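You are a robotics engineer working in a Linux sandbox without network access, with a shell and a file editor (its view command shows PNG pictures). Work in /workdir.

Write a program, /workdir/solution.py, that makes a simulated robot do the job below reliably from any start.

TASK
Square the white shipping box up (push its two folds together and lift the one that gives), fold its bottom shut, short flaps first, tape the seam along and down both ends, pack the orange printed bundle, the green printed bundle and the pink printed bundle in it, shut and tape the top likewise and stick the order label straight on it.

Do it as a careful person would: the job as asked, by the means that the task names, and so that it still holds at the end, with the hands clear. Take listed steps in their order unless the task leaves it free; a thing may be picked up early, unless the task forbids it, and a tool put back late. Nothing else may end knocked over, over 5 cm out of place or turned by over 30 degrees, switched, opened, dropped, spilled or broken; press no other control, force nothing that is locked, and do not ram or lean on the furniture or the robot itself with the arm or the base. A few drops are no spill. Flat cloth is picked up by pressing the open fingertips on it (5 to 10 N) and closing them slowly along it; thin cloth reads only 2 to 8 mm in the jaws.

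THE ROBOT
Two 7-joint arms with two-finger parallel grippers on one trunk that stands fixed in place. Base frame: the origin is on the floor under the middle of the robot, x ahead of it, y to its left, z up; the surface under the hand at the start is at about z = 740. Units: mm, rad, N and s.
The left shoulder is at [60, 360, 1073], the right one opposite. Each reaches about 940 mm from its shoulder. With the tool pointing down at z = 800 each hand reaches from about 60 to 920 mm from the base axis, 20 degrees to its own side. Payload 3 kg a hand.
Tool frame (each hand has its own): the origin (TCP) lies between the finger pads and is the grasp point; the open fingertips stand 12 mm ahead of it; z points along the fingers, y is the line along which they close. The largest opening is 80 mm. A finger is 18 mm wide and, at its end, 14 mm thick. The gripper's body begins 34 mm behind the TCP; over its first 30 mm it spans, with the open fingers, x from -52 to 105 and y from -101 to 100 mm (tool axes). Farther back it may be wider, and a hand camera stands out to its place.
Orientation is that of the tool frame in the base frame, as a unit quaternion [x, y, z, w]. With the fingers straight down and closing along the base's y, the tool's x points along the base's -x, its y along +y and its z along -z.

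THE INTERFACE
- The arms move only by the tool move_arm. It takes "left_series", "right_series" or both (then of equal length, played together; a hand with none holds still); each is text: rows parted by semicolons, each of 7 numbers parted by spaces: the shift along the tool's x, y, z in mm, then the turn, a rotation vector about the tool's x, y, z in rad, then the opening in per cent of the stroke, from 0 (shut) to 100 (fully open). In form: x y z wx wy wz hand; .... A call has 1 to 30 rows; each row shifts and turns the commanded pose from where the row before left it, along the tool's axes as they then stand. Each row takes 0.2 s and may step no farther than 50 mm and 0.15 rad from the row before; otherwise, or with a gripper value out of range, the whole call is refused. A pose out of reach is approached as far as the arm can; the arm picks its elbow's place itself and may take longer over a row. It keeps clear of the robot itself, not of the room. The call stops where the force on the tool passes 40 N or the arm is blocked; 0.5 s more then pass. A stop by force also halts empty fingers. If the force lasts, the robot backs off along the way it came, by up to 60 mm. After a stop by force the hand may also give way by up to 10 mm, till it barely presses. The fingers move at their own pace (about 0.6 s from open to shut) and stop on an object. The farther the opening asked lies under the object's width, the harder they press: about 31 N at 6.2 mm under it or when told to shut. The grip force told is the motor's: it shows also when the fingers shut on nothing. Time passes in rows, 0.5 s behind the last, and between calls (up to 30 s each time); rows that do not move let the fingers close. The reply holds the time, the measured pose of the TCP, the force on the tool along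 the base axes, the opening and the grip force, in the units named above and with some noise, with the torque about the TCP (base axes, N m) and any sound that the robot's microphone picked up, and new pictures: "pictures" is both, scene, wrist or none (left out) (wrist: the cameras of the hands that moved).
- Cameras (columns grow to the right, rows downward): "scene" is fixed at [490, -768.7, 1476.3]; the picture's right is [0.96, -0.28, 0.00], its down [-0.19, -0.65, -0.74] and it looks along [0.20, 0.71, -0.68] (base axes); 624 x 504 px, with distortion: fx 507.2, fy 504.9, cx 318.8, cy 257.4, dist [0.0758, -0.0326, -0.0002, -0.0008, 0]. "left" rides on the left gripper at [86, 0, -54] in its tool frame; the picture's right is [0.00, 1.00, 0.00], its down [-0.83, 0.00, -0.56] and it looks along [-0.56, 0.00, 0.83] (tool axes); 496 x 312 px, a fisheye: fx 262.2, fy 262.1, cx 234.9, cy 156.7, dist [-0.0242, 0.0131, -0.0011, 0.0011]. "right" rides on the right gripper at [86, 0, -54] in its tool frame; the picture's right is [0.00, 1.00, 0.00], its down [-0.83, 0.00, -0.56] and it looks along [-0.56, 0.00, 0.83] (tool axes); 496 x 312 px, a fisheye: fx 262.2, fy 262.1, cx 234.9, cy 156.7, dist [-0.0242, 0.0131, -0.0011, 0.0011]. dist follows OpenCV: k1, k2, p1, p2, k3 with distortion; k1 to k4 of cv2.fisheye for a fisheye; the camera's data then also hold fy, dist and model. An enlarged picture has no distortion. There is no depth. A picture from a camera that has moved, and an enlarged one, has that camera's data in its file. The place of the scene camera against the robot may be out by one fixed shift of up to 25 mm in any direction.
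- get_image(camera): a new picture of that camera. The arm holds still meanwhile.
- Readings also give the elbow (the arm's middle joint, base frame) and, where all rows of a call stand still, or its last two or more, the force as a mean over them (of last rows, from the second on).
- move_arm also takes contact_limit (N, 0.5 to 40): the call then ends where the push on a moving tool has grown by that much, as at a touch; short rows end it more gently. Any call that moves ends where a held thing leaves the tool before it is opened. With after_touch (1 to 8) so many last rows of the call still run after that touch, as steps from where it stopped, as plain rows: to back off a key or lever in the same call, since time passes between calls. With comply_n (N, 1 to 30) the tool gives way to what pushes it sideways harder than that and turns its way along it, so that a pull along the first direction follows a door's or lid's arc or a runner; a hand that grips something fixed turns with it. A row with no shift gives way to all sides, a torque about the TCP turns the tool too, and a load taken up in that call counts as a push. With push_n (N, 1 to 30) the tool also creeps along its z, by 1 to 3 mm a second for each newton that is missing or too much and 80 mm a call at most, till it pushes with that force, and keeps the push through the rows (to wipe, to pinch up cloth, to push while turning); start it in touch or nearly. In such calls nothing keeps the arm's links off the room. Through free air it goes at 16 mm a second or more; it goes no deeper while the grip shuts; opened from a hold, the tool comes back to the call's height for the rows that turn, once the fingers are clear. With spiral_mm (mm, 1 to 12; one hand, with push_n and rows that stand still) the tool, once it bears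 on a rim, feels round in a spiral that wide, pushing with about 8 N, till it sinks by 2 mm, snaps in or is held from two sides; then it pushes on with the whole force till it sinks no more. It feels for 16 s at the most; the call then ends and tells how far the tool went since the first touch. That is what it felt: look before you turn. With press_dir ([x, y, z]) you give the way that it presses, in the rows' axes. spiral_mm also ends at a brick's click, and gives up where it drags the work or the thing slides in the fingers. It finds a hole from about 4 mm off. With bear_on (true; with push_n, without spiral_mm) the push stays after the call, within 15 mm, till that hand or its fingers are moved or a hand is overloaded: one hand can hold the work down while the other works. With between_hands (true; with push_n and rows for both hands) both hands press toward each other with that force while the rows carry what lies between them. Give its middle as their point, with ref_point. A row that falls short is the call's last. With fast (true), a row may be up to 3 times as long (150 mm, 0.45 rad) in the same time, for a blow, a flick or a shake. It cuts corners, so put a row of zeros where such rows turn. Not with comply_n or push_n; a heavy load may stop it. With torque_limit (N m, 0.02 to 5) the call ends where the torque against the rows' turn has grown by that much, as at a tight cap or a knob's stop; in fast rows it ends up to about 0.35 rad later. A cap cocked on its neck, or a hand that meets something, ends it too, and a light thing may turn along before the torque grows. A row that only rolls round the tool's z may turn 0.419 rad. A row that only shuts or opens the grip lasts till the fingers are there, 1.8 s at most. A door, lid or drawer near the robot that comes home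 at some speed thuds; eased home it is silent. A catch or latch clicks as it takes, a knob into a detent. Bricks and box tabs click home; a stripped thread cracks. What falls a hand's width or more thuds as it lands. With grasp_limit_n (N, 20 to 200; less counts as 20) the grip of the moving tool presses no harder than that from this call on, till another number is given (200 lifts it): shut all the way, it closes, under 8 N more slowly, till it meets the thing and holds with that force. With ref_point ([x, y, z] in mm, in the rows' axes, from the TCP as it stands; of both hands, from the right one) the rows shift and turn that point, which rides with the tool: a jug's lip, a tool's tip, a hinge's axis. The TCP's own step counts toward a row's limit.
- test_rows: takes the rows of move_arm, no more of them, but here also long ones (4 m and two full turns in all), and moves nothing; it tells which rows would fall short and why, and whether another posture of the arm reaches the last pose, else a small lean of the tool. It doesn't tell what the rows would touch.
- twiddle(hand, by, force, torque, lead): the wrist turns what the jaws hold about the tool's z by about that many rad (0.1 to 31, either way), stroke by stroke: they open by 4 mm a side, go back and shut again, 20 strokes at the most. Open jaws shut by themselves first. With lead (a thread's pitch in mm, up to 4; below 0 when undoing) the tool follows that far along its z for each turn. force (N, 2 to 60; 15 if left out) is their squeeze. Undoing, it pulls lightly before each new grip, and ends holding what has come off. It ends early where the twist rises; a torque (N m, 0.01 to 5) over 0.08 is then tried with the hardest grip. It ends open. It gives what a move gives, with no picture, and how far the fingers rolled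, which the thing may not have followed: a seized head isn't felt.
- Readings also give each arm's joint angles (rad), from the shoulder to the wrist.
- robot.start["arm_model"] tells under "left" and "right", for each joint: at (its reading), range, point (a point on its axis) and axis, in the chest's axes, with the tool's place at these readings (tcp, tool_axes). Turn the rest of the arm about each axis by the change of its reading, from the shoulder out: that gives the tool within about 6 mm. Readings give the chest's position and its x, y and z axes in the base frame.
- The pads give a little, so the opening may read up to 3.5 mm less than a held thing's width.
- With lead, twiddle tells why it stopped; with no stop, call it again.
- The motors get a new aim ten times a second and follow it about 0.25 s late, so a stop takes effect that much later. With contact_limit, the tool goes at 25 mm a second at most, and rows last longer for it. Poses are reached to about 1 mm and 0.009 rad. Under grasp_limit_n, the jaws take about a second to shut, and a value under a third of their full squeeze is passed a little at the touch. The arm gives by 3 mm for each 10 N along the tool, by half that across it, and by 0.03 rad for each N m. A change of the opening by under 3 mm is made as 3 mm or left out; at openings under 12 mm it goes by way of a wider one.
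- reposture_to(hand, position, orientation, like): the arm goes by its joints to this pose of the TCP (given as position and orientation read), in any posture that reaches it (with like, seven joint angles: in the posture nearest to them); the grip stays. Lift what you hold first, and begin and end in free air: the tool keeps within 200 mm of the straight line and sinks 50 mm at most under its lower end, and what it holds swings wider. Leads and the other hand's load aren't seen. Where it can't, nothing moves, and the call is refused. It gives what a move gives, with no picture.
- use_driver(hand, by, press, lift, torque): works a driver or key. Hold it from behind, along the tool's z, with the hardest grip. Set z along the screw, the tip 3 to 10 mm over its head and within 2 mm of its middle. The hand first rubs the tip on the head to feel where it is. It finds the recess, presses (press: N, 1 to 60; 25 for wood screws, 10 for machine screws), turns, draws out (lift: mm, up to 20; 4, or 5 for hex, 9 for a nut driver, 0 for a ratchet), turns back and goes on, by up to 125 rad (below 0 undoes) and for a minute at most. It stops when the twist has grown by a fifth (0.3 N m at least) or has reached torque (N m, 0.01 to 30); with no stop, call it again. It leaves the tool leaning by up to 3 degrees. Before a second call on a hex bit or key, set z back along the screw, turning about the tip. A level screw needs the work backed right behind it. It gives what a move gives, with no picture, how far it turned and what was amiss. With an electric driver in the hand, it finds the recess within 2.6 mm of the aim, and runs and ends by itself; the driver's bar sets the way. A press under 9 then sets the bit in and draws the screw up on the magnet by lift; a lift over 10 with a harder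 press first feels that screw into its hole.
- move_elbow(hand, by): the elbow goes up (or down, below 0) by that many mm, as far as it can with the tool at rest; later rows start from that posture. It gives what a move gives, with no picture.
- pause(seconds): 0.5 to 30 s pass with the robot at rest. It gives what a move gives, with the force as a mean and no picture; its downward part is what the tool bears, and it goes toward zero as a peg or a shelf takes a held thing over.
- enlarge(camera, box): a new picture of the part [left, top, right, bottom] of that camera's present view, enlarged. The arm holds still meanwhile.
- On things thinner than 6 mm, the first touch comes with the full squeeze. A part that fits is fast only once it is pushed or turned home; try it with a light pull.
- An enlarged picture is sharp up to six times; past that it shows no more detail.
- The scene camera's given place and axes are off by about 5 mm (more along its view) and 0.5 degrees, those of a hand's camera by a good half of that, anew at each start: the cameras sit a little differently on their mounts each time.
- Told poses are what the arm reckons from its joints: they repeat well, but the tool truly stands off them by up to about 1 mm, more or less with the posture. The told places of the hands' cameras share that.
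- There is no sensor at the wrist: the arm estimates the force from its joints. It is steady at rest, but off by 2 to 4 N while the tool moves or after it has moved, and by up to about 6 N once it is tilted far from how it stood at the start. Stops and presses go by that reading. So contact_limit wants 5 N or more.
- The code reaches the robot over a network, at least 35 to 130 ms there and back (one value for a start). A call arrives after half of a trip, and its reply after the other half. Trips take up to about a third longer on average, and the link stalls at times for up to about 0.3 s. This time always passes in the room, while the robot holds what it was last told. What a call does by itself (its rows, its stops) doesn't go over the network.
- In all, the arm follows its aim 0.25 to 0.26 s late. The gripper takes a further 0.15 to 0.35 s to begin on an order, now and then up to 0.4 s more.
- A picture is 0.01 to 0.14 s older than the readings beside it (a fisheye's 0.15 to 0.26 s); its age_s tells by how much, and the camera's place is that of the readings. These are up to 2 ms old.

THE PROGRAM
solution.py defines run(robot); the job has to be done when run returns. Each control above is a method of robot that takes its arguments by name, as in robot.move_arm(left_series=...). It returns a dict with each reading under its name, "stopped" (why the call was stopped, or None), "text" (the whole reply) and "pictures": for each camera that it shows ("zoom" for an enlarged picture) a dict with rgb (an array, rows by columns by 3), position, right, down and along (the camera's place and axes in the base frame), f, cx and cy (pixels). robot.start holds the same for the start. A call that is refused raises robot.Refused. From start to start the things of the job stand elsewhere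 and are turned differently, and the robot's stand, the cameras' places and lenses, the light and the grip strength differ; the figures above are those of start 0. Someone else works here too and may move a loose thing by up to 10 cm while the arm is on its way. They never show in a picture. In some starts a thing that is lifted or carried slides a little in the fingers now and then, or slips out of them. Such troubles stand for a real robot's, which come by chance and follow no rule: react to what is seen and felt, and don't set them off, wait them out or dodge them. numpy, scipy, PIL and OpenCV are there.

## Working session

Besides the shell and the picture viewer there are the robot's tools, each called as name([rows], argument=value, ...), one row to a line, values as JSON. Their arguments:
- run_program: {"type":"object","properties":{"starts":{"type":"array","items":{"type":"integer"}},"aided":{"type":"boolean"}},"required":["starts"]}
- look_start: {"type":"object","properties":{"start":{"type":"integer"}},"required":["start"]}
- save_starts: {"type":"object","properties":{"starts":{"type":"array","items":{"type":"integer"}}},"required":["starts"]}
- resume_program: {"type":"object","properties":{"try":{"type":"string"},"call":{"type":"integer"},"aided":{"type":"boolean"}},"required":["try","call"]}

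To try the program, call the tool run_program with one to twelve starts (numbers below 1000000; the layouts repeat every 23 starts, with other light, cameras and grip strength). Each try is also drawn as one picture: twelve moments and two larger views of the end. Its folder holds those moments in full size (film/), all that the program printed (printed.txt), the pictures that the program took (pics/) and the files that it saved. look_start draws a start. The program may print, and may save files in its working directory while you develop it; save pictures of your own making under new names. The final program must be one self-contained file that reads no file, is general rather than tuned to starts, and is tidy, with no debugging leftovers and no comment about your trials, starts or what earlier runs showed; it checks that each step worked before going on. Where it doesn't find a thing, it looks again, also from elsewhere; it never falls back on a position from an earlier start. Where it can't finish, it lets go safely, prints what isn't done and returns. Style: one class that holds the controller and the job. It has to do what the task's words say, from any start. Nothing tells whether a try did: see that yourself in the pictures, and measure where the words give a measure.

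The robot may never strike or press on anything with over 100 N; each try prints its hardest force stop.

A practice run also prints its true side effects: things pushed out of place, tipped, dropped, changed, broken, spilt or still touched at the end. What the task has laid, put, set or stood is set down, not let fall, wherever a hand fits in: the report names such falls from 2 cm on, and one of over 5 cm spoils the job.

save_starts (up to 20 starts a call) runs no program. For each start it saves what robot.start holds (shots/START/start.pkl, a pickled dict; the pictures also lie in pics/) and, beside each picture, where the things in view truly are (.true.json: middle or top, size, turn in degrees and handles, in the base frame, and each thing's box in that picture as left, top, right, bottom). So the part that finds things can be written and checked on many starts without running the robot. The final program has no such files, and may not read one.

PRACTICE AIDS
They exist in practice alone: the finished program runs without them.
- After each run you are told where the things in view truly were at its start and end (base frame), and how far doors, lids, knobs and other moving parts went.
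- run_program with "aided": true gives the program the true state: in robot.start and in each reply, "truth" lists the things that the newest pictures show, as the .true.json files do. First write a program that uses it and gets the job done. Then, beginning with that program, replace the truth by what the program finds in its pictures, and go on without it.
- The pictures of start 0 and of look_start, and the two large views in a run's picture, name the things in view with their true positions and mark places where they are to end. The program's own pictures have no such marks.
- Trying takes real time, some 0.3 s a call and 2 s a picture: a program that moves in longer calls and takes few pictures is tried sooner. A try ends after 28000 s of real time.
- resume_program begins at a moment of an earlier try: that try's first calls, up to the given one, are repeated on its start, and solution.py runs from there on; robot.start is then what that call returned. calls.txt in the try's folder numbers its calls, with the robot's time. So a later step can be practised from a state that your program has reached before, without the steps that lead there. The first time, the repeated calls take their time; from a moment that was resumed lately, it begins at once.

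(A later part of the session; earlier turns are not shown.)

run_program(starts=[200,201,202,203,204,205,206,207,208,209], aided=false)

```text
start 200: the program ran to its end; ended at 1058 s after 400 calls; force stops 0; side effects: none; picture: runs/120_start200/film.png
truly, at the start (base frame, mm): orange printed bundle middle [783.0, 159.0, 754.0], turned 5.0 degrees; white shipping box inside top [653.0, -30.0, 823.0], turned -90.0 degrees; green printed bundle middle [763.0, 240.0, 754.0], turned 176.0 degrees; pink printed bundle middle [922.0, 374.0, 754.0], turned -167.0 degrees; order label middle [768.0, -615.0, 815.0], turned -70.0 degrees; white shipping box back bottom flap middle [607.0, -190.0, 751.0], turned to 0.0 degrees (shut 90.0, open 0.0); white shipping box right bottom flap middle [611.0, -245.0, 745.0], turned to -0.0 degrees (shut 90.0, open 0.0); white shipping box left bottom flap middle [610.0, 25.0, 748.0], turned to 0.0 degrees (shut 90.0, open 0.0); white shipping box back wall middle [694.0, -190.0, 751.0], turned to 178.0 degrees (shut 90.0, open 0.0); white shipping box right wall middle [694.0, -245.0, 745.0], turned to 2.0 degrees (shut 90.0, open 0.0); white shipping box front bottom flap middle [606.0, -30.0, 742.0], turned to 0.0 degrees (shut 90.0, open 0.0); white shipping box left wall middle [692.0, 25.0, 748.0], turned to 2.0 degrees (shut 90.0, open 0.0); white shipping box back top flap middle [780.0, -189.0, 751.0], turned to 0.0 degrees (shut 90.0, open 0.0); white shipping box right top flap middle [776.0, -245.0, 745.0], turned to -0.0 degrees (shut 90.0, open 0.0); white shipping box left top flap middle [775.0, 26.0, 748.0], turned to 0.0 degrees (shut 90.0, open 0.0)
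truly, at the end (base frame, mm): white shipping box middle [666.0, -153.0, 787.0], turned 163.0 degrees; order label middle [681.0, -110.0, 835.0], turned -105.0 degrees; white shipping box front top flap middle [678.0, -114.0, 833.0], turned to 90.2 degrees (shut 90.0, open 0.0); white shipping box right top flap middle [595.0, -46.0, 829.0], turned to 89.9 degrees (shut 90.0, open 0.0); white shipping box right wall middle [556.0, -35.0, 787.0], turned to 88.1 degrees (shut 90.0, open 0.0); white shipping box back top flap middle [696.0, -34.0, 833.0], turned to 90.2 degrees (shut 90.0, open 0.0); white shipping box left top flap middle [779.0, -103.0, 829.0], turned to 89.9 degrees (shut 90.0, open 0.0)
truly, parts that move: white shipping box back bottom flap turns from 90 (shut) to 0 (open) degrees: 0 at the start, -0.3 to 90.4 on the way, 90 at the end; white shipping box right bottom flap turns from 90 (shut) to 0 (open) degrees: -0 at the start, -0 to 154.2 on the way, 89.7 at the end; white shipping box left bottom flap turns from 90 (shut) to 0 (open) degrees: 0 at the start, 0 to 153.2 on the way, 89.7 at the end; white shipping box back wall turns from 90 (shut) to 0 (open) degrees: 178 at the start, 45 to 178 on the way, 91.9 at the end; white shipping box right wall turns from 90 (shut) to 0 (open) degrees: 2 at the start, 2 to 135 on the way, 88.1 at the end; white shipping box front bottom flap turns from 90 (shut) to 0 (open) degrees: 0 at the start, -0.2 to 90.4 on the way, 90 at the end; white shipping box left wall turns from 90 (shut) to 0 (open) degrees: 2 at the start, 2 to 135 on the way, 88.1 at the end; white shipping box back top flap turns from 90 (shut) to 0 (open) degrees: 0 at the start, -142 to 90.3 on the way, 90.2 at the end
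The box is packed, taped and labelled.

start 201: the program ran to its end; ended at 1061 s after 404 calls; force stops 0; side effects: none; picture: runs/120_start201/film.png
truly, at the start (base frame, mm): white shipping box middle [679.0, -3.0, 742.0], turned -85.0 degrees; orange printed bundle middle [758.0, 202.0, 754.0], turned -1.0 degrees; white shipping box inside top [640.0, -6.0, 823.0], turned -85.0 degrees; green printed bundle middle [782.0, 281.0, 754.0], turned -2.0 degrees; pink printed bundle middle [839.0, 389.0, 754.0], turned -16.0 degrees; order label middle [785.0, -551.0, 815.0], turned -85.0 degrees; white shipping box back bottom flap middle [606.0, -169.0, 751.0], turned to 0.0 degrees (shut 90.0, open 0.0); white shipping box back wall middle [692.0, -162.0, 751.0], turned to 178.0 degrees (shut 90.0, open 0.0); white shipping box front bottom flap middle [593.0, -10.0, 742.0], turned to 0.0 degrees (shut 90.0, open 0.0); white shipping box back top flap middle [778.0, -155.0, 751.0], turned to 0.0 degrees (shut 90.0, open 0.0); white shipping box left bottom flap middle [593.0, 46.0, 748.0], turned to 0.0 degrees (shut 90.0, open 0.0); white shipping box left wall middle [675.0, 52.0, 748.0], turned to 2.0 degrees (shut 90.0, open 0.0); white shipping box front top flap middle [765.0, 4.0, 742.0], turned to 0.0 degrees (shut 90.0, open 0.0); white shipping box left top flap middle [757.0, 59.0, 748.0], turned to 0.0 degrees (shut 90.0, open 0.0); red tape gun middle [786.0, -372.0, 769.0], turned 11.0 degrees
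truly, at the end (base frame, mm): white shipping box middle [665.0, -150.0, 787.0], turned 165.0 degrees; order label middle [677.0, -107.0, 835.0], turned -105.0 degrees; white shipping box front top flap middle [675.0, -111.0, 833.0], turned to 90.2 degrees (shut 90.0, open 0.0); white shipping box right top flap middle [593.0, -45.0, 829.0], turned to 89.9 degrees (shut 90.0, open 0.0); white shipping box right wall middle [553.0, -34.0, 787.0], turned to 89.0 degrees (shut 90.0, open 0.0); white shipping box back top flap middle [695.0, -31.0, 833.0], turned to 90.2 degrees (shut 90.0, open 0.0); white shipping box left top flap middle [778.0, -97.0, 829.0], turned to 89.9 degrees (shut 90.0, open 0.0)
truly, parts that move: white shipping box back bottom flap turns from 90 (shut) to 0 (open) degrees: 0 at the start, -0.1 to 90.4 on the way, 90 at the end; white shipping box back wall turns from 90 (shut) to 0 (open) degrees: 178 at the start, 45 to 178 on the way, 91 at the end; white shipping box front bottom flap turns from 90 (shut) to 0 (open) degrees: 0 at the start, -0.2 to 90.5 on the way, 90 at the end; white shipping box back top flap turns from 90 (shut) to 0 (open) degrees: 0 at the start, -145.3 to 90.3 on the way, 90.2 at the end; white shipping box left bottom flap turns from 90 (shut) to 0 (open) degrees: 0 at the start, 0 to 153.8 on the way, 89.7 at the end; white shipping box left wall turns from 90 (shut) to 0 (open) degrees: 2 at the start, 2 to 135 on the way, 89 at the end; white shipping box front top flap turns from 90 (shut) to 0 (open) degrees: 0 at the start, -149.5 to 90.3 on the way, 90.2 at the end; white shipping box left top flap turns from 90 (shut) to 0 (open) degrees: 0 at the start, 0 to 124.8 on the way, 89.9 at the end
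The box is packed, taped and labelled.

start 202: the program ran to its end; ended at 1035 s after 393 calls; force stops 0; side effects: none; picture: runs/120_start202/film.png
truly, at the start (base frame, mm): white shipping box middle [712.0, 105.0, 742.0], turned -87.0 degrees; orange printed bundle middle [764.0, 314.0, 754.0], turned -2.0 degrees; white shipping box inside top [673.0, 103.0, 823.0], turned -87.0 degrees; green printed bundle middle [761.0, 396.0, 754.0], turned -1.0 degrees; pink printed bundle middle [815.0, 539.0, 754.0], turned 26.0 degrees; order label middle [883.0, -445.0, 815.0], turned -112.0 degrees; white shipping box back bottom flap middle [635.0, -60.0, 751.0], turned to 0.0 degrees (shut 90.0, open 0.0); white shipping box back wall middle [721.0, -55.0, 751.0], turned to 178.0 degrees (shut 90.0, open 0.0); white shipping box front bottom flap middle [626.0, 100.0, 742.0], turned to 0.0 degrees (shut 90.0, open 0.0); white shipping box left bottom flap middle [627.0, 155.0, 748.0], turned to 0.0 degrees (shut 90.0, open 0.0); white shipping box back top flap middle [808.0, -50.0, 751.0], turned to 0.0 degrees (shut 90.0, open 0.0); red tape gun middle [772.0, -263.0, 769.0], turned 11.0 degrees; white shipping box left wall middle [709.0, 160.0, 748.0], turned to 2.0 degrees (shut 90.0, open 0.0); white shipping box front top flap middle [798.0, 110.0, 742.0], turned to 0.0 degrees (shut 90.0, open 0.0); white shipping box left top flap middle [791.0, 165.0, 748.0], turned to 0.0 degrees (shut 90.0, open 0.0)
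truly, at the end (base frame, mm): white shipping box middle [670.0, -74.0, 787.0], turned 165.0 degrees; order label middle [674.0, -29.0, 835.0], turned -104.0 degrees; white shipping box right top flap middle [596.0, 31.0, 829.0], turned to 89.9 degrees (shut 90.0, open 0.0); white shipping box back top flap middle [698.0, 46.0, 833.0], turned to 90.2 degrees (shut 90.0, open 0.0); white shipping box front top flap middle [680.0, -34.0, 833.0], turned to 90.2 degrees (shut 90.0, open 0.0); white shipping box right wall middle [557.0, 40.0, 787.0], turned to 88.7 degrees (shut 90.0, open 0.0); white shipping box back wall middle [708.0, 86.0, 787.0], turned to 91.3 degrees (shut 90.0, open 0.0)
truly, parts that move: white shipping box back bottom flap turns from 90 (shut) to 0 (open) degrees: 0 at the start, -0.2 to 90.4 on the way, 90 at the end; white shipping box back wall turns from 90 (shut) to 0 (open) degrees: 178 at the start, 45 to 178 on the way, 91.3 at the end; white shipping box front bottom flap turns from 90 (shut) to 0 (open) degrees: 0 at the start, -0.2 to 90.4 on the way, 90 at the end; white shipping box left bottom flap turns from 90 (shut) to 0 (open) degrees: 0 at the start, 0 to 151.1 on the way, 89.7 at the end; white shipping box back top flap turns from 90 (shut) to 0 (open) degrees: 0 at the start, -147.3 to 90.3 on the way, 90.2 at the end; white shipping box left wall turns from 90 (shut) to 0 (open) degrees: 2 at the start, 2 to 135 on the way, 88.7 at the end; white shipping box front top flap turns from 90 (shut) to 0 (open) degrees: 0 at the start, -149.6 to 90.3 on the way, 90.2 at the end; white shipping box left top flap turns from 90 (shut) to 0 (open) degrees: 0 at the start, 0 to 121.1 on the way, 89.9 at the end
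The box is packed, taped and labelled.

start 203: the program ran to its end; ended at 1055 s after 394 calls; force stops 0; side effects: none; picture: runs/120_start203/film.png
truly, at the start (base frame, mm): white shipping box middle [682.0, -6.0, 742.0], turned -83.0 degrees; orange printed bundle middle [747.0, 210.0, 754.0], turned 3.0 degrees; white shipping box inside top [642.0, -11.0, 823.0], turned -83.0 degrees; green printed bundle middle [927.0, 296.0, 754.0], turned -178.0 degrees; pink printed bundle middle [785.0, 449.0, 754.0], turned -8.0 degrees; order label middle [737.0, -538.0, 815.0], turned -81.0 degrees; white shipping box back bottom flap middle [615.0, -175.0, 751.0], turned to 0.0 degrees (shut 90.0, open 0.0); white shipping box right bottom flap middle [625.0, -229.0, 745.0], turned to -0.0 degrees (shut 90.0, open 0.0); white shipping box back wall middle [700.0, -165.0, 751.0], turned to 178.0 degrees (shut 90.0, open 0.0); white shipping box right wall middle [707.0, -220.0, 745.0], turned to 2.0 degrees (shut 90.0, open 0.0); white shipping box front bottom flap middle [596.0, -16.0, 742.0], turned to 0.0 degrees (shut 90.0, open 0.0); white shipping box left bottom flap middle [593.0, 39.0, 748.0], turned to 0.0 degrees (shut 90.0, open 0.0); white shipping box back top flap middle [786.0, -155.0, 751.0], turned to 0.0 degrees (shut 90.0, open 0.0); white shipping box right top flap middle [789.0, -210.0, 745.0], turned to -0.0 degrees (shut 90.0, open 0.0); white shipping box left wall middle [675.0, 49.0, 748.0], turned to 2.0 degrees (shut 90.0, open 0.0); white shipping box front top flap middle [767.0, 4.0, 742.0], turned to 0.0 degrees (shut 90.0, open 0.0)
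truly, at the end (base frame, mm): white shipping box middle [658.0, -146.0, 787.0], turned 164.0 degrees; order label middle [671.0, -104.0, 835.0], turned -106.0 degrees; white shipping box front top flap middle [670.0, -107.0, 833.0], turned to 90.2 degrees (shut 90.0, open 0.0); white shipping box right top flap middle [587.0, -39.0, 829.0], turned to 89.9 degrees (shut 90.0, open 0.0); white shipping box back top flap middle [690.0, -27.0, 833.0], turned to 90.2 degrees (shut 90.0, open 0.0); white shipping box right wall middle [548.0, -28.0, 787.0], turned to 88.8 degrees (shut 90.0, open 0.0); white shipping box left top flap middle [772.0, -94.0, 829.0], turned to 89.9 degrees (shut 90.0, open 0.0)
truly, parts that move: white shipping box back bottom flap turns from 90 (shut) to 0 (open) degrees: 0 at the start, -0.2 to 90.4 on the way, 90 at the end; white shipping box right bottom flap turns from 90 (shut) to 0 (open) degrees: -0 at the start, -0 to 149.7 on the way, 89.7 at the end; white shipping box back wall turns from 90 (shut) to 0 (open) degrees: 178 at the start, 45 to 178 on the way, 91.2 at the end; white shipping box right wall turns from 90 (shut) to 0 (open) degrees: 2 at the start, 2 to 135 on the way, 88.8 at the end; white shipping box front bottom flap turns from 90 (shut) to 0 (open) degrees: 0 at the start, -0.2 to 90.4 on the way, 90 at the end; white shipping box left bottom flap turns from 90 (shut) to 0 (open) degrees: 0 at the start, 0 to 152 on the way, 89.7 at the end; white shipping box back top flap turns from 90 (shut) to 0 (open) degrees: 0 at the start, -146 to 90.3 on the way, 90.2 at the end; white shipping box right top flap turns from 90 (shut) to 0 (open) degrees: -0 at the start, -0 to 122.7 on the way, 89.9 at the end
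The box is packed, taped and labelled.

start 204: the program ran to its end; ended at 1156 s after 441 calls; force stops 0; side effects: none; picture: runs/120_start204/film.png
truly, at the start (base frame, mm): white shipping box middle [650.0, 159.0, 742.0], turned -66.0 degrees; orange printed bundle middle [795.0, 350.0, 754.0], turned -2.0 degrees; white shipping box inside top [614.0, 143.0, 823.0], turned -66.0 degrees; green printed bundle middle [734.0, 437.0, 754.0], turned 10.0 degrees; pink printed bundle middle [742.0, 565.0, 754.0], turned 14.0 degrees; order label middle [896.0, -387.0, 815.0], turned -117.0 degrees; white shipping box back bottom flap middle [638.0, -22.0, 751.0], turned to 0.0 degrees (shut 90.0, open 0.0); white shipping box back wall middle [716.0, 14.0, 751.0], turned to 178.0 degrees (shut 90.0, open 0.0); white shipping box front bottom flap middle [572.0, 123.0, 742.0], turned to 0.0 degrees (shut 90.0, open 0.0); red tape gun middle [733.0, -215.0, 769.0], turned -3.0 degrees; white shipping box left bottom flap middle [552.0, 175.0, 748.0], turned to 0.0 degrees (shut 90.0, open 0.0); white shipping box back top flap middle [795.0, 49.0, 751.0], turned to 0.0 degrees (shut 90.0, open 0.0); white shipping box left wall middle [627.0, 209.0, 748.0], turned to 2.0 degrees (shut 90.0, open 0.0); white shipping box front top flap middle [729.0, 195.0, 742.0], turned to 0.0 degrees (shut 90.0, open 0.0); white shipping box left top flap middle [702.0, 243.0, 748.0], turned to 0.0 degrees (shut 90.0, open 0.0)
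truly, at the end (base frame, mm): white shipping box middle [623.0, -37.0, 787.0], turned 167.0 degrees; order label middle [633.0, 5.0, 835.0], turned -104.0 degrees; white shipping box right top flap middle [549.0, 65.0, 829.0], turned to 89.9 degrees (shut 90.0, open 0.0); white shipping box back top flap middle [652.0, 83.0, 833.0], turned to 90.2 degrees (shut 90.0, open 0.0); white shipping box right wall middle [509.0, 74.0, 787.0], turned to 90.0 degrees (shut 90.0, open 0.0); white shipping box back wall middle [661.0, 122.0, 787.0], turned to 90.0 degrees (shut 90.0, open 0.0); white shipping box front top flap middle [633.0, 3.0, 833.0], turned to 90.2 degrees (shut 90.0, open 0.0); red tape gun middle [732.0, -214.0, 769.0], turned -2.0 degrees
truly, parts that move: white shipping box back bottom flap turns from 90 (shut) to 0 (open) degrees: 0 at the start, 0 to 90.5 on the way, 90 at the end; white shipping box back wall turns from 90 (shut) to 0 (open) degrees: 178 at the start, 45 to 178 on the way, 90 at the end; white shipping box front bottom flap turns from 90 (shut) to 0 (open) degrees: 0 at the start, 0 to 90.5 on the way, 90 at the end; white shipping box left bottom flap turns from 90 (shut) to 0 (open) degrees: 0 at the start, 0 to 152.5 on the way, 89.7 at the end; white shipping box back top flap turns from 90 (shut) to 0 (open) degrees: 0 at the start, -147.5 to 90.3 on the way, 90.2 at the end; white shipping box left wall turns from 90 (shut) to 0 (open) degrees: 2 at the start, 2 to 135 on the way, 90 at the end; white shipping box front top flap turns from 90 (shut) to 0 (open) degrees: 0 at the start, -149 to 90.3 on the way, 90.2 at the end; white shipping box left top flap turns from 90 (shut) to 0 (open) degrees: 0 at the start, 0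 to 121.9 on the way, 89.9 at the end
The box is packed, taped and labelled.

start 205: the program ran to its end; ended at 1041 s after 399 calls; force stops 0; side effects: none; picture: runs/120_start205/film.png
truly, at the start (base frame, mm): white shipping box middle [703.0, 137.0, 742.0], turned -87.0 degrees; orange printed bundle middle [804.0, 373.0, 754.0], turned -171.0 degrees; white shipping box inside top [663.0, 135.0, 823.0], turned -87.0 degrees; green printed bundle middle [850.0, 547.0, 754.0], turned -170.0 degrees; pink printed bundle middle [789.0, 459.0, 754.0], turned 4.0 degrees; order label middle [880.0, -433.0, 815.0], turned -87.0 degrees; white shipping box back bottom flap middle [624.0, -27.0, 751.0], turned to 0.0 degrees (shut 90.0, open 0.0); white shipping box right bottom flap middle [630.0, -81.0, 745.0], turned to -0.0 degrees (shut 90.0, open 0.0); white shipping box back wall middle [710.0, -23.0, 751.0], turned to 178.0 degrees (shut 90.0, open 0.0); white shipping box back top flap middle [796.0, -19.0, 751.0], turned to 0.0 degrees (shut 90.0, open 0.0); white shipping box front bottom flap middle [616.0, 133.0, 742.0], turned to 0.0 degrees (shut 90.0, open 0.0); red tape gun middle [803.0, -258.0, 769.0], turned -10.0 degrees; white shipping box left bottom flap middle [618.0, 188.0, 748.0], turned to 0.0 degrees (shut 90.0, open 0.0)
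truly, at the end (base frame, mm): white shipping box middle [664.0, -83.0, 787.0], turned 163.0 degrees; order label middle [670.0, -39.0, 835.0], turned -106.0 degrees; white shipping box right top flap middle [595.0, 25.0, 829.0], turned to 89.9 degrees (shut 90.0, open 0.0); white shipping box front top flap middle [676.0, -44.0, 833.0], turned to 90.2 degrees (shut 90.0, open 0.0); white shipping box right wall middle [555.0, 36.0, 787.0], turned to 88.0 degrees (shut 90.0, open 0.0); white shipping box back top flap middle [696.0, 36.0, 833.0], turned to 90.1 degrees (shut 90.0, open 0.0)
truly, parts that move: white shipping box back bottom flap turns from 90 (shut) to 0 (open) degrees: 0 at the start, -0.5 to 90.4 on the way, 90 at the end; white shipping box right bottom flap turns from 90 (shut) to 0 (open) degrees: -0 at the start, -0 to 154.4 on the way, 89.7 at the end; white shipping box back wall turns from 90 (shut) to 0 (open) degrees: 178 at the start, 45 to 178 on the way, 92 at the end; white shipping box back top flap turns from 90 (shut) to 0 (open) degrees: 0 at the start, -142.9 to 90.3 on the way, 90.1 at the end; white shipping box front bottom flap turns from 90 (shut) to 0 (open) degrees: 0 at the start, -0.4 to 90.4 on the way, 90 at the end; white shipping box left bottom flap turns from 90 (shut) to 0 (open) degrees: 0 at the start, 0 to 152.8 on the way, 89.7 at the end; white shipping box left wall turns from 90 (shut) to 0 (open) degrees: 2 at the start, 2 to 135 on the way, 88 at the end; white shipping box left top flap turns from 90 (shut) to 0 (open) degrees: 0 at the start, 0 to 122.7 on the way, 89.9 at the end
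The box is packed, taped and labelled.

start 206: the program ran to its end; ended at 1040 s after 394 calls; force stops 0; side effects: none; picture: runs/120_start206/film.png
truly, at the start (base frame, mm): white shipping box middle [753.0, 74.0, 742.0], turned -91.0 degrees; orange printed bundle middle [723.0, 264.0, 754.0], turned -8.0 degrees; white shipping box inside top [714.0, 75.0, 823.0], turned -91.0 degrees; green printed bundle middle [734.0, 340.0, 754.0], turned -1.0 degrees; pink printed bundle middle [716.0, 411.0, 754.0], turned 4.0 degrees; order label middle [820.0, -483.0, 815.0], turned -113.0 degrees; white shipping box back bottom flap middle [663.0, -83.0, 751.0], turned to 0.0 degrees (shut 90.0, open 0.0); red tape gun middle [712.0, -311.0, 769.0], turned 9.0 degrees; white shipping box back wall middle [750.0, -86.0, 751.0], turned to 178.0 degrees (shut 90.0, open 0.0); white shipping box left bottom flap middle [672.0, 131.0, 748.0], turned to 0.0 degrees (shut 90.0, open 0.0); white shipping box front bottom flap middle [667.0, 76.0, 742.0], turned to 0.0 degrees (shut 90.0, open 0.0); white shipping box back top flap middle [836.0, -88.0, 751.0], turned to 0.0 degrees (shut 90.0, open 0.0)
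truly, at the end (base frame, mm): white shipping box middle [640.0, -114.0, 787.0], turned 166.0 degrees; order label middle [646.0, -67.0, 835.0], turned -104.0 degrees; white shipping box front top flap middle [650.0, -75.0, 833.0], turned to 90.2 degrees (shut 90.0, open 0.0); white shipping box right top flap middle [566.0, -10.0, 829.0], turned to 89.9 degrees (shut 90.0, open 0.0); red tape gun middle [717.0, -313.0, 769.0], turned 10.0 degrees; white shipping box back top flap middle [668.0, 6.0, 833.0], turned to 90.2 degrees (shut 90.0, open 0.0)
truly, parts that move: white shipping box back bottom flap turns from 90 (shut) to 0 (open) degrees: 0 at the start, -0.1 to 90.5 on the way, 90 at the end; white shipping box back wall turns from 90 (shut) to 0 (open) degrees: 178 at the start, 45 to 178 on the way, 90.7 at the end; white shipping box left bottom flap turns from 90 (shut) to 0 (open) degrees: 0 at the start, 0 to 153.1 on the way, 89.7 at the end; white shipping box front bottom flap turns from 90 (shut) to 0 (open) degrees: 0 at the start, 0 to 90.5 on the way, 90 at the end; white shipping box back top flap turns from 90 (shut) to 0 (open) degrees: 0 at the start, -146.7 to 90.3 on the way, 90.2 at the end; white shipping box left wall turns from 90 (shut) to 0 (open) degrees: 2 at the start, 2 to 135 on the way, 89.3 at the end; white shipping box left top flap turns from 90 (shut) to 0 (open) degrees: 0 at the start, 0 to 125 on the way, 89.9 at the end; white shipping box front top flap turns from 90 (shut) to 0 (open) degrees: 0 at the start, -149.2 to 90.3 on the way, 90.2 at the end
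The box is packed, taped and labelled.

start 207: the program ran to its end; ended at 1056 s after 403 calls; force stops 0; side effects: none; picture: runs/120_start207/film.png
truly, at the start (base frame, mm): orange printed bundle middle [728.0, 265.0, 754.0], turned 1.0 degrees; white shipping box inside top [663.0, 70.0, 823.0], turned -90.0 degrees; green printed bundle middle [734.0, 340.0, 754.0], turned -1.0 degrees; pink printed bundle middle [692.0, 502.0, 754.0], turned 147.0 degrees; order label middle [773.0, -465.0, 815.0], turned -90.0 degrees; white shipping box left bottom flap middle [621.0, 125.0, 748.0], turned to 0.0 degrees (shut 90.0, open 0.0); white shipping box left wall middle [703.0, 125.0, 748.0], turned to 2.0 degrees (shut 90.0, open 0.0); white shipping box front bottom flap middle [617.0, 70.0, 742.0], turned to 0.0 degrees (shut 90.0, open 0.0); white shipping box back bottom flap middle [617.0, -90.0, 751.0], turned to 0.0 degrees (shut 90.0, open 0.0); white shipping box right bottom flap middle [621.0, -145.0, 745.0], turned to -0.0 degrees (shut 90.0, open 0.0); white shipping box left top flap middle [785.0, 125.0, 748.0], turned to 0.0 degrees (shut 90.0, open 0.0); white shipping box front top flap middle [789.0, 70.0, 742.0], turned to 0.0 degrees (shut 90.0, open 0.0); white shipping box back wall middle [703.0, -90.0, 751.0], turned to 178.0 degrees (shut 90.0, open 0.0)
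truly, at the end (base frame, mm): white shipping box middle [632.0, -109.0, 787.0], turned 168.0 degrees; order label middle [647.0, -65.0, 835.0], turned -102.0 degrees; white shipping box front top flap middle [640.0, -69.0, 833.0], turned to 90.2 degrees (shut 90.0, open 0.0); white shipping box right top flap middle [553.0, -9.0, 829.0], turned to 89.9 degrees (shut 90.0, open 0.0); red tape gun middle [720.0, -293.0, 769.0], turned 2.0 degrees; white shipping box back top flap middle [655.0, 12.0, 833.0], turned to 90.2 degrees (shut 90.0, open 0.0); white shipping box back wall middle [663.0, 52.0, 787.0], turned to 90.7 degrees (shut 90.0, open 0.0)
truly, parts that move: white shipping box left bottom flap turns from 90 (shut) to 0 (open) degrees: 0 at the start, 0 to 151.9 on the way, 89.7 at the end; white shipping box left wall turns from 90 (shut) to 0 (open) degrees: 2 at the start, 2 to 135 on the way, 89.3 at the end; white shipping box front bottom flap turns from 90 (shut) to 0 (open) degrees: 0 at the start, -0.1 to 90.5 on the way, 90 at the end; white shipping box back bottom flap turns from 90 (shut) to 0 (open) degrees: 0 at the start, 0 to 90.5 on the way, 90 at the end; white shipping box right bottom flap turns from 90 (shut) to 0 (open) degrees: -0 at the start, -0 to 154.3 on the way, 89.7 at the end; white shipping box left top flap turns from 90 (shut) to 0 (open) degrees: 0 at the start, 0 to 122.3 on the way, 89.9 at the end; white shipping box front top flap turns from 90 (shut) to 0 (open) degrees: 0 at the start, -147.4 to 90.3 on the way, 90.2 at the end; white shipping box back wall turns from 90 (shut) to 0 (open) degrees: 178 at the start, 45 to 178 on the way, 90.7 at the end
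The box is packed, taped and labelled.

start 208: the program ran to its end; ended at 1051 s after 404 calls; force stops 0; side effects: none; picture: runs/120_start208/film.png
truly, at the start (base frame, mm): orange printed bundle middle [696.0, 145.0, 754.0], turned 5.0 degrees; white shipping box inside top [615.0, -69.0, 823.0], turned -96.0 degrees; green printed bundle middle [728.0, 234.0, 754.0], turned -3.0 degrees; pink printed bundle middle [723.0, 315.0, 754.0], turned 6.0 degrees; order label middle [711.0, -589.0, 815.0], turned -100.0 degrees; white shipping box back bottom flap middle [552.0, -223.0, 751.0], turned to 0.0 degrees (shut 90.0, open 0.0); white shipping box right bottom flap middle [550.0, -278.0, 745.0], turned to -0.0 degrees (shut 90.0, open 0.0); white shipping box left bottom flap middle [578.0, -10.0, 748.0], turned to 0.0 degrees (shut 90.0, open 0.0); white shipping box back wall middle [638.0, -232.0, 751.0], turned to 178.0 degrees (shut 90.0, open 0.0); white shipping box right wall middle [632.0, -287.0, 745.0], turned to 2.0 degrees (shut 90.0, open 0.0); white shipping box front bottom flap middle [569.0, -64.0, 742.0], turned to 0.0 degrees (shut 90.0, open 0.0); white shipping box left wall middle [660.0, -18.0, 748.0], turned to 2.0 degrees (shut 90.0, open 0.0); white shipping box back top flap middle [724.0, -241.0, 751.0], turned to 0.0 degrees (shut 90.0, open 0.0); white shipping box right top flap middle [714.0, -295.0, 745.0], turned to -0.0 degrees (shut 90.0, open 0.0); white shipping box left top flap middle [742.0, -27.0, 748.0], turned to 0.0 degrees (shut 90.0, open 0.0); white shipping box front top flap middle [740.0, -82.0, 742.0], turned to 0.0 degrees (shut 90.0, open 0.0)
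truly, at the end (base frame, mm): white shipping box middle [622.0, -186.0, 787.0], turned 162.0 degrees; order label middle [636.0, -148.0, 835.0], turned -108.0 degrees; white shipping box front top flap middle [635.0, -148.0, 833.0], turned to 90.2 degrees (shut 90.0, open 0.0); white shipping box right top flap middle [555.0, -77.0, 829.0], turned to 89.9 degrees (shut 90.0, open 0.0); white shipping box back top flap middle [657.0, -68.0, 833.0], turned to 90.2 degrees (shut 90.0, open 0.0); white shipping box left top flap middle [737.0, -138.0, 829.0], turned to 89.9 degrees (shut 90.0, open 0.0); white shipping box right wall middle [516.0, -65.0, 787.0], turned to 88.6 degrees (shut 90.0, open 0.0)
truly, parts that move: white shipping box back bottom flap turns from 90 (shut) to 0 (open) degrees: 0 at the start, -0.1 to 90.4 on the way, 90 at the end; white shipping box right bottom flap turns from 90 (shut) to 0 (open) degrees: -0 at the start, -0 to 153.3 on the way, 89.7 at the end; white shipping box left bottom flap turns from 90 (shut) to 0 (open) degrees: 0 at the start, 0 to 153 on the way, 89.7 at the end; white shipping box back wall turns from 90 (shut) to 0 (open) degrees: 178 at the start, 45 to 178 on the way, 91.4 at the end; white shipping box right wall turns from 90 (shut) to 0 (open) degrees: 2 at the start, 2 to 135 on the way, 88.6 at the end; white shipping box front bottom flap turns from 90 (shut) to 0 (open) degrees: 0 at the start, 0 to 90.4 on the way, 90 at the end; white shipping box left wall turns from 90 (shut) to 0 (open) degrees: 2 at the start, 2 to 135 on the way, 88.6 at the end; white shipping box back top flap turns from 90 (shut) to 0 (open) degrees: 0 at the start, -144.4 to 90.3 on the way, 90.2 at the end
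The box is packed, taped and labelled.

start 209: the program ran to its end; ended at 625 s after 251 calls; force stops 0; side effects: none; picture: runs/120_start209/film.png
truly, at the start (base frame, mm): white shipping box middle [724.0, 63.0, 742.0], turned -93.0 degrees; orange printed bundle middle [747.0, 253.0, 754.0], turned -5.0 degrees; white shipping box inside top [685.0, 65.0, 823.0], turned -93.0 degrees; green printed bundle middle [790.0, 336.0, 754.0], turned 5.0 degrees; pink printed bundle middle [821.0, 405.0, 754.0], turned -180.0 degrees; order label middle [797.0, -504.0, 815.0], turned -75.0 degrees; white shipping box back bottom flap middle [631.0, -93.0, 751.0], turned to 0.0 degrees (shut 90.0, open 0.0); red tape gun middle [751.0, -307.0, 769.0], turned 5.0 degrees; white shipping box left bottom flap middle [644.0, 122.0, 748.0], turned to 0.0 degrees (shut 90.0, open 0.0); white shipping box back wall middle [717.0, -97.0, 751.0], turned to 178.0 degrees (shut 90.0, open 0.0); white shipping box back top flap middle [803.0, -101.0, 751.0], turned to 0.0 degrees (shut 90.0, open 0.0); white shipping box left wall middle [727.0, 118.0, 748.0], turned to 2.0 degrees (shut 90.0, open 0.0); white shipping box front bottom flap middle [638.0, 67.0, 742.0], turned to 0.0 degrees (shut 90.0, open 0.0); white shipping box left top flap middle [809.0, 114.0, 748.0], turned to 0.0 degrees (shut 90.0, open 0.0)
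truly, at the end (base frame, mm): white shipping box middle [642.0, -137.0, 787.0], turned 168.0 degrees; orange printed bundle middle [747.0, 253.0, 754.0], turned -5.0 degrees; white shipping box inside top [659.0, -57.0, 748.0], turned 168.0 degrees; green printed bundle middle [829.0, 317.0, 754.0], turned 5.0 degrees; pink printed bundle middle [821.0, 405.0, 754.0], turned -180.0 degrees; order label middle [797.0, -504.0, 815.0], turned -75.0 degrees; white shipping box front top flap middle [633.0, -176.0, 841.0], turned to -78.6 degrees (shut 90.0, open 0.0); white shipping box right top flap middle [523.0, -27.0, 870.0], turned to -0.0 degrees (shut 90.0, open 0.0); white shipping box back top flap middle [680.0, 63.0, 842.0], turned to -77.1 degrees (shut 90.0, open 0.0); white shipping box left top flap middle [790.0, -86.0, 870.0], turned to 0.0 degrees (shut 90.0, open 0.0); white shipping box right wall middle [523.0, -27.0, 787.0], turned to 88.2 degrees (shut 90.0, open 0.0); red tape gun middle [748.0, -307.0, 769.0], turned 5.0 degrees
truly, parts that move: white shipping box back bottom flap turns from 90 (shut) to 0 (open) degrees: 0 at the start, -0.1 to 90.4 on the way, 90.3 at the end; white shipping box left bottom flap turns from 90 (shut) to 0 (open) degrees: 0 at the start, 0 to 150.6 on the way, 90 at the end; white shipping box back wall turns from 90 (shut) to 0 (open) degrees: 178 at the start, 45 to 178 on the way, 91.8 at the end; white shipping box back top flap turns from 90 (shut) to 0 (open) degrees: 0 at the start, -146.2 to 0.9 on the way, -77.1 at the end; white shipping box left wall turns from 90 (shut) to 0 (open) degrees: 2 at the start, 2 to 135 on the way, 88.2 at the end; white shipping box front bottom flap turns from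 90 (shut) to 0 (open) degrees: 0 at the start, -0.2 to 90.4 on the way, 90.2 at the end; white shipping box left top flap turns from 90 (shut) to 0 (open) degrees: 0 at the start, 0 to 0 on the way, 0 at the end; white shipping box front top flap turns from 90 (shut) to 0 (open) degrees: 0 at the start, -148.2 to 1.8 on the way, -78.6 at the end
Could not pack the orange bundle: stopped in row 22 (left hand): the force on the tool changed by as much as was asked; the commanded pose now lies on the row's line, as far along as the tool got.
Not done: pack the orange bundle, pack the green bundle, pack the pink bundle, fold the short top flaps, shut and tape the top, stick the label on, take the hands away.
```

```bash
cd /workdir && ls runs/120_start209 runs/120_start209/pics | head -100 && tail -75 runs/120_start209/calls.txt | cut -c1-220
```

```text
runs/120_start209:
calls.txt
film
film.png
pics
printed.txt
solution.py

runs/120_start209/pics:
000_left.json
000_left.png
000_right.json
000_right.png
000_scene.json
000_scene.png
001_left.json
001_left.png
002_right.json
002_right.png
006_left.json
006_left.png
007_right.json
007_right.png
010_left.json
010_left.png
011_right.json
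011_right.png
014_left.json
014_left.png
015_right.json
015_right.png
024_left.json
024_left.png
025_right.json
025_right.png
034_left.json
034_left.png
035_right.json
035_right.png
053_left.json
053_left.png
054_right.json
054_right.png
077_left.json
077_left.png
078_right.json
078_right.png
087_left.json
087_left.png
088_right.json
088_right.png
102_left.json
102_left.png
103_right.json
103_right.png
117_right.json
117_right.png
122_right.json
122_right.png
125_right.json
125_right.png
178_right.json
178_right.png
181_left.json
181_left.png
182_right.json
182_right.png
201_left.json
201_left.png
202_right.json
202_right.png
210_left.json
210_left.png
211_right.json
211_right.png
216_left.json
216_left.png
228_left.json
228_left.png
229_right.json
229_right.png
235_left.json
235_left.png
247_left.json
247_left.png
248_right.json
248_right.png
253_left.json
253_left.png
265_left.json
265_left.png
266_right.json
266_right.png
271_left.json
271_left.png
283_left.json
283_left.png
284_right.json
284_right.png
177 469.4 s move_arm
178 469.5 s get_image
179 469.5 s get_image
180 471.3 s move_arm
181 473.8 s reposture_to
182 476.1 s reposture_to
183 478.2 s move_arm
184 478.3 s get_image
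185 479.4 s move_arm
186 480.1 s reposture_to
187 486.9 s move_arm
188 488.3 s move_arm
189 493.0 s move_arm
190 495.0 s move_arm
191 497.1 s move_arm
192 502.0 s reposture_to
193 502.8 s reposture_to
194 507.3 s move_arm
195 507.3 s get_image
196 507.4 s get_image
197 509.1 s move_arm
198 511.6 s reposture_to
199 513.9 s reposture_to
200 516.2 s move_arm
201 516.3 s get_image
202 517.4 s move_arm
203 518.1 s reposture_to
204 524.1 s move_arm
205 525.5 s move_arm
206 530.3 s move_arm
207 531.9 s move_arm
208 534.0 s move_arm
209 538.9 s reposture_to
210 539.6 s reposture_to
211 544.0 s move_arm
212 544.1 s get_image
213 544.1 s get_image
214 545.7 s move_arm
215 548.3 s reposture_to
216 550.5 s reposture_to
217 552.7 s move_arm
218 552.7 s get_image
219 553.8 s move_arm
220 554.5 s reposture_to
221 560.5 s move_arm
222 561.9 s move_arm
223 566.8 s move_arm
224 568.3 s move_arm
225 570.5 s move_arm
226 575.5 s reposture_to
227 576.4 s reposture_to
228 580.7 s move_arm
229 580.8 s get_image
230 580.8 s get_image
231 582.4 s move_arm
232 585.0 s reposture_to
233 587.2 s reposture_to
234 589.3 s move_arm
235 589.3 s get_image
236 590.5 s move_arm
237 591.2 s reposture_to
238 597.2 s move_arm
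239 598.5 s move_arm
240 603.4 s move_arm
241 605.0 s move_arm
242 607.1 s move_arm
243 612.0 s reposture_to
244 612.8 s reposture_to
245 617.1 s move_arm
246 617.2 s get_image
247 617.2 s get_image
248 619.7 s move_arm
249 620.5 s move_arm
250 623.0 s reposture_to
251 625.2 s reposture_to
```

View /workdir/runs/120_start209/film.png

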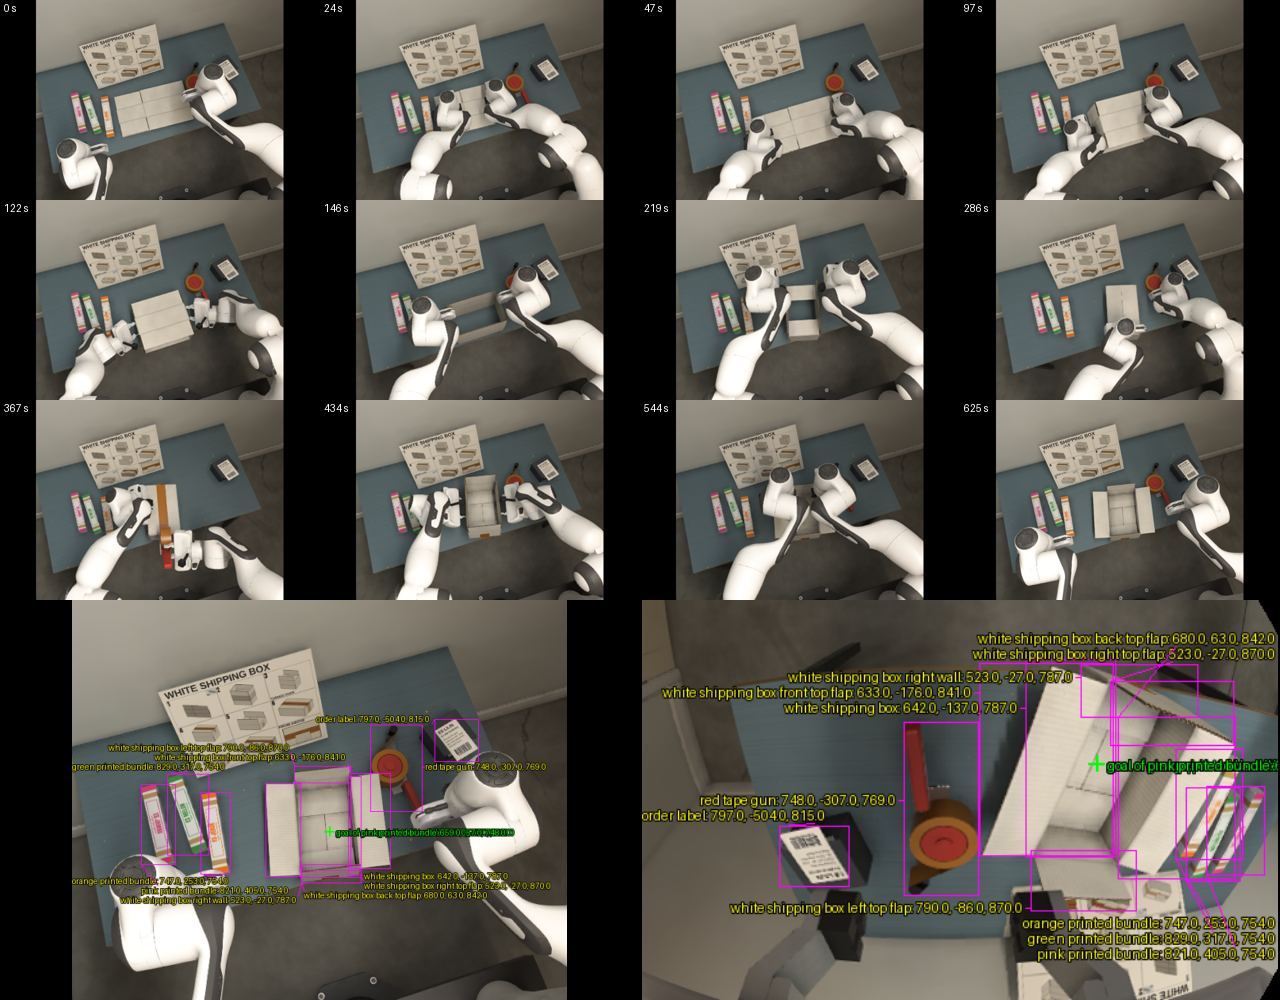

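```bash
cd /workdir && cat dev/ev.py | head -40; cat dev/show.py | head -30; ls runs/120_start209/film
```

```text
from lib import *
import os
def mount(t,n):
    c=pic(t,n); R=np.array([c['right'],c['down'],c['along']]).T@np.array([[0,1,0],[-.826,0,-.5636],[-.5636,0,.826]])
    return calib(c,c['position']-R@[86,0,-54],R,79.9)[0]
_M={}
def metas(t):
    out=[]
    for f in sorted(glob.glob('/workdir/runs/%s/pics/*.json'%t)):
        b=os.path.basename(f)
        if 'true' in b or 'scene' in b: continue
        c=json.load(open(f)); R=np.array([c['right'],c['down'],c['along']]).T@np.array([[0,1,0],[-.826,0,-.5636],[-.5636,0,.826]])
        out.append((int(b[:3]),b[4:-5],np.array(c['position'])-R@[86,0,-54],R))
    return out
def P(t,n,h):
    if (t,h) not in _M: _M[t,h]=mount(t,1+(h=='right'))
    c=pic(t,n); c['position']=c['position']+_M[t,h]@view(c); return c
def tries(*pre): return [os.path.basename(t) for p in pre for t in sorted(glob.glob('/workdir/runs/%s_*'%p))]
import sys, cv2, glob, numpy as np
t=sys.argv[1]; ims=[]
for n in sys.argv[3:]:
    f=sorted(glob.glob('/workdir/runs/%s/pics/%s*.png'%(t,n)) or glob.glob('/workdir/runs/%s/film/%s*.png'%(t,n.lstrip('f'))))[0]
    im=cv2.imread(f); im=cv2.resize(im,None,fx=312/im.shape[0],fy=312/im.shape[0]); cv2.putText(im,f.split('/')[-1][:-4],(4,14),0,.5,(0,255,255),1); ims.append(im)
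k=int(sys.argv[2]); H=max(i.shape[0] for i in ims); W=max(i.shape[1] for i in ims)
ims=[np.pad(i,((0,H-i.shape[0]+2),(0,W-i.shape[1]+2),(0,0))) for i in ims]; ims+=[np.zeros_like(ims[0])]*(-len(ims)%k)
cv2.imwrite('/workdir/pics/m.png',np.vstack([np.hstack(ims[i:i+k]) for i in range(0,len(ims),k)]))
00_0s.png
01_24s.png
02_47s.png
03_97s.png
04_122s.png
05_146s.png
06_219s.png
07_286s.png
08_367s.png
09_434s.png
10_544s.png
11_625s.png
```

```bash
cd /workdir && grep -n "def pick_bundle" -A32 src/e_job.py; grep -n "def look_at(" -A24 src/d_look.py; grep -n "def carry_box" -A20 src/e_job.py; cat dev/ed.py
```

```text
677:    def pick_bundle(self, colour):
678-        """Lift a bundle off the table, sliding it first to where the hand has room; return the hand that has it."""
679-        for attempt in range(3):
680-            self.go_home()
681-            self.look_at(colour, 1000.0)
682-            cost, faults, hand, grip, held = self.grasp_for(colour, self.things[colour], self.box)
683-            self.log('grasp', cost, faults)
684-            drag = self.drag_for(colour) if faults > 3.0 and attempt < 2 else (np.inf,)
685-            if drag[0] > cost + 10.0:
686-                break
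687-            self.go_home()
688-            self.drag(colour, *drag[1:])
689-        self.go_home(HANDS[hand == 'left'])
690-        self.travel(960.0, **{hand: (*grip, 70.0)})
691-        self.move(**{hand: shifted(grip, 110.0 * Z)}, step=30.0, settle=1)
692-        self.move(**{hand: grip}, step=5.0, settle=1, contact_limit=10)
693-        self.grip(0.0, hand)
694-        self.trace('gripped')
695-        if not self.section(hand):
696-            raise RuntimeError('the %s bundle is not in the fingers' % colour)
697-        self.held = held[0] + (self.section(hand)[1] - SECTIONS[0][1]) / 2 * held[1][:, 2], held[1]
698-        self.put_down = partial(self.return_bundle, hand, grip)
699-        self.move(**{hand: shifted(grip, 30.0 * Z)}, step=8.0)
700-        self.rise(990.0, hand, step=20.0)
701-        return hand
702-
703-    def return_bundle(self, hand, grip):
704-        """Lay the bundle, if it is still in the hand, where it was taken from."""
705-        if self.section(hand):
706-            self.travel(990.0, **{hand: grip}, step=20.0, swing=5.0)
707-            self.move(**{hand: shifted(grip, 60.0 * Z)}, step=20.0)
708-            self.move(**{hand: grip}, step=5.0, contact_limit=8, may_stop=True)
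709-
62:    def look_at(self, name, height):
63-        """Find a thing on the table anew from right above it, following it if it has been moved."""
64-        hands = HANDS if name in COLOURS else ['right']
65-        for _ in range(4):
66-            guess = self.things[name]
67-            hand = max(hands, key=lambda each: SIDE[each] * guess[1])
68-            lookout = axes(guess)[0] - 50.0 * (name != 'gun') * X, downward(-X)
69-            self.travel(height, **{hand: lookout}, settle=1, may_stop=True)
70-            self.look(hand)
71-            found = self.locate(name, guess, (136.0, 136.0, THINGS[name][2][2]))
72-            if found and np.linalg.norm((self.things[name] - guess)[:2]) < 40.0:
73-                return
74-            self.go_home(hand)
75-            for hand in hands:
76-                if not found:
77-                    found = not self.search([name], hand)
78-                    self.go_home(hand)
79-            if not found:
80-                break
81-        raise RuntimeError('not found: ' + name)
82-
83-    def look_at_box(self, *states):
84-        """Find the box from above, and which of these states it is in."""
85-        height, wider = max(STATES[state][4] for state in states), 0.0
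86-        for _ in range(4):
195:    def carry_box(self):
196-        """Carry the upturned box by its long flaps to where the rest of the job is done."""
197-        def carry():
198-            self.take_long_flaps(90.0)
199-            self.put_down = self.leave_long_flaps
200-            way = np.linspace(self.box, goal, 15)
201-            self.both(self.on_long_flap, [(spot, 90.0, 984.0, 0.0) for spot in way], step=20.0)
202-            self.box = goal.copy()
203-            self.release()
204-
205-        def arrived():
206-            self.look_at_box('half shut')
207-            return np.all(np.abs(self.box - goal) < [12.0, 15.0, 4.0])
208-
209-        goal = self.place_for_box()
210-        self.persist(carry, arrived)
211-
212-    def behind_long_flap(self, hand, end, shut, reach, lean, gap=0.0):
213-        """Shut fingers on a long flap's outside, reach mm from its crease; shut is 0 upright, 90 closed."""
214-        centre, u, n = axes(self.box, CREASES[end][1])
215-        out = SIDE[hand] * n
def sub(f, a, b, n=1):
    f='/workdir/src/'+{'a':'a_head.py','b':'b_vision.py','c':'c_ctrl.py','d':'d_look.py','e':'e_job.py','y':'y_aids.py','z':'z_dev.py'}.get(f,f)
    s=open(f).read(); assert s.count(a)>=1, (f,a); assert n==0 or s.count(a)==1, ('many',f,a); open(f,'w').write(s.replace(a,b))
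def cut(f, a, b, new):
    f='/workdir/src/'+{'a':'a_head.py','b':'b_vision.py','c':'c_ctrl.py','d':'d_look.py','e':'e_job.py','y':'y_aids.py','z':'z_dev.py'}.get(f,f)
    s=open(f).read(); assert s.count(a)==1,(a,s.count(a)); i=s.index(a); j=s.index(b,i+1) if b else len(s); open(f,'w').write(s[:i]+new+s[j:])
```

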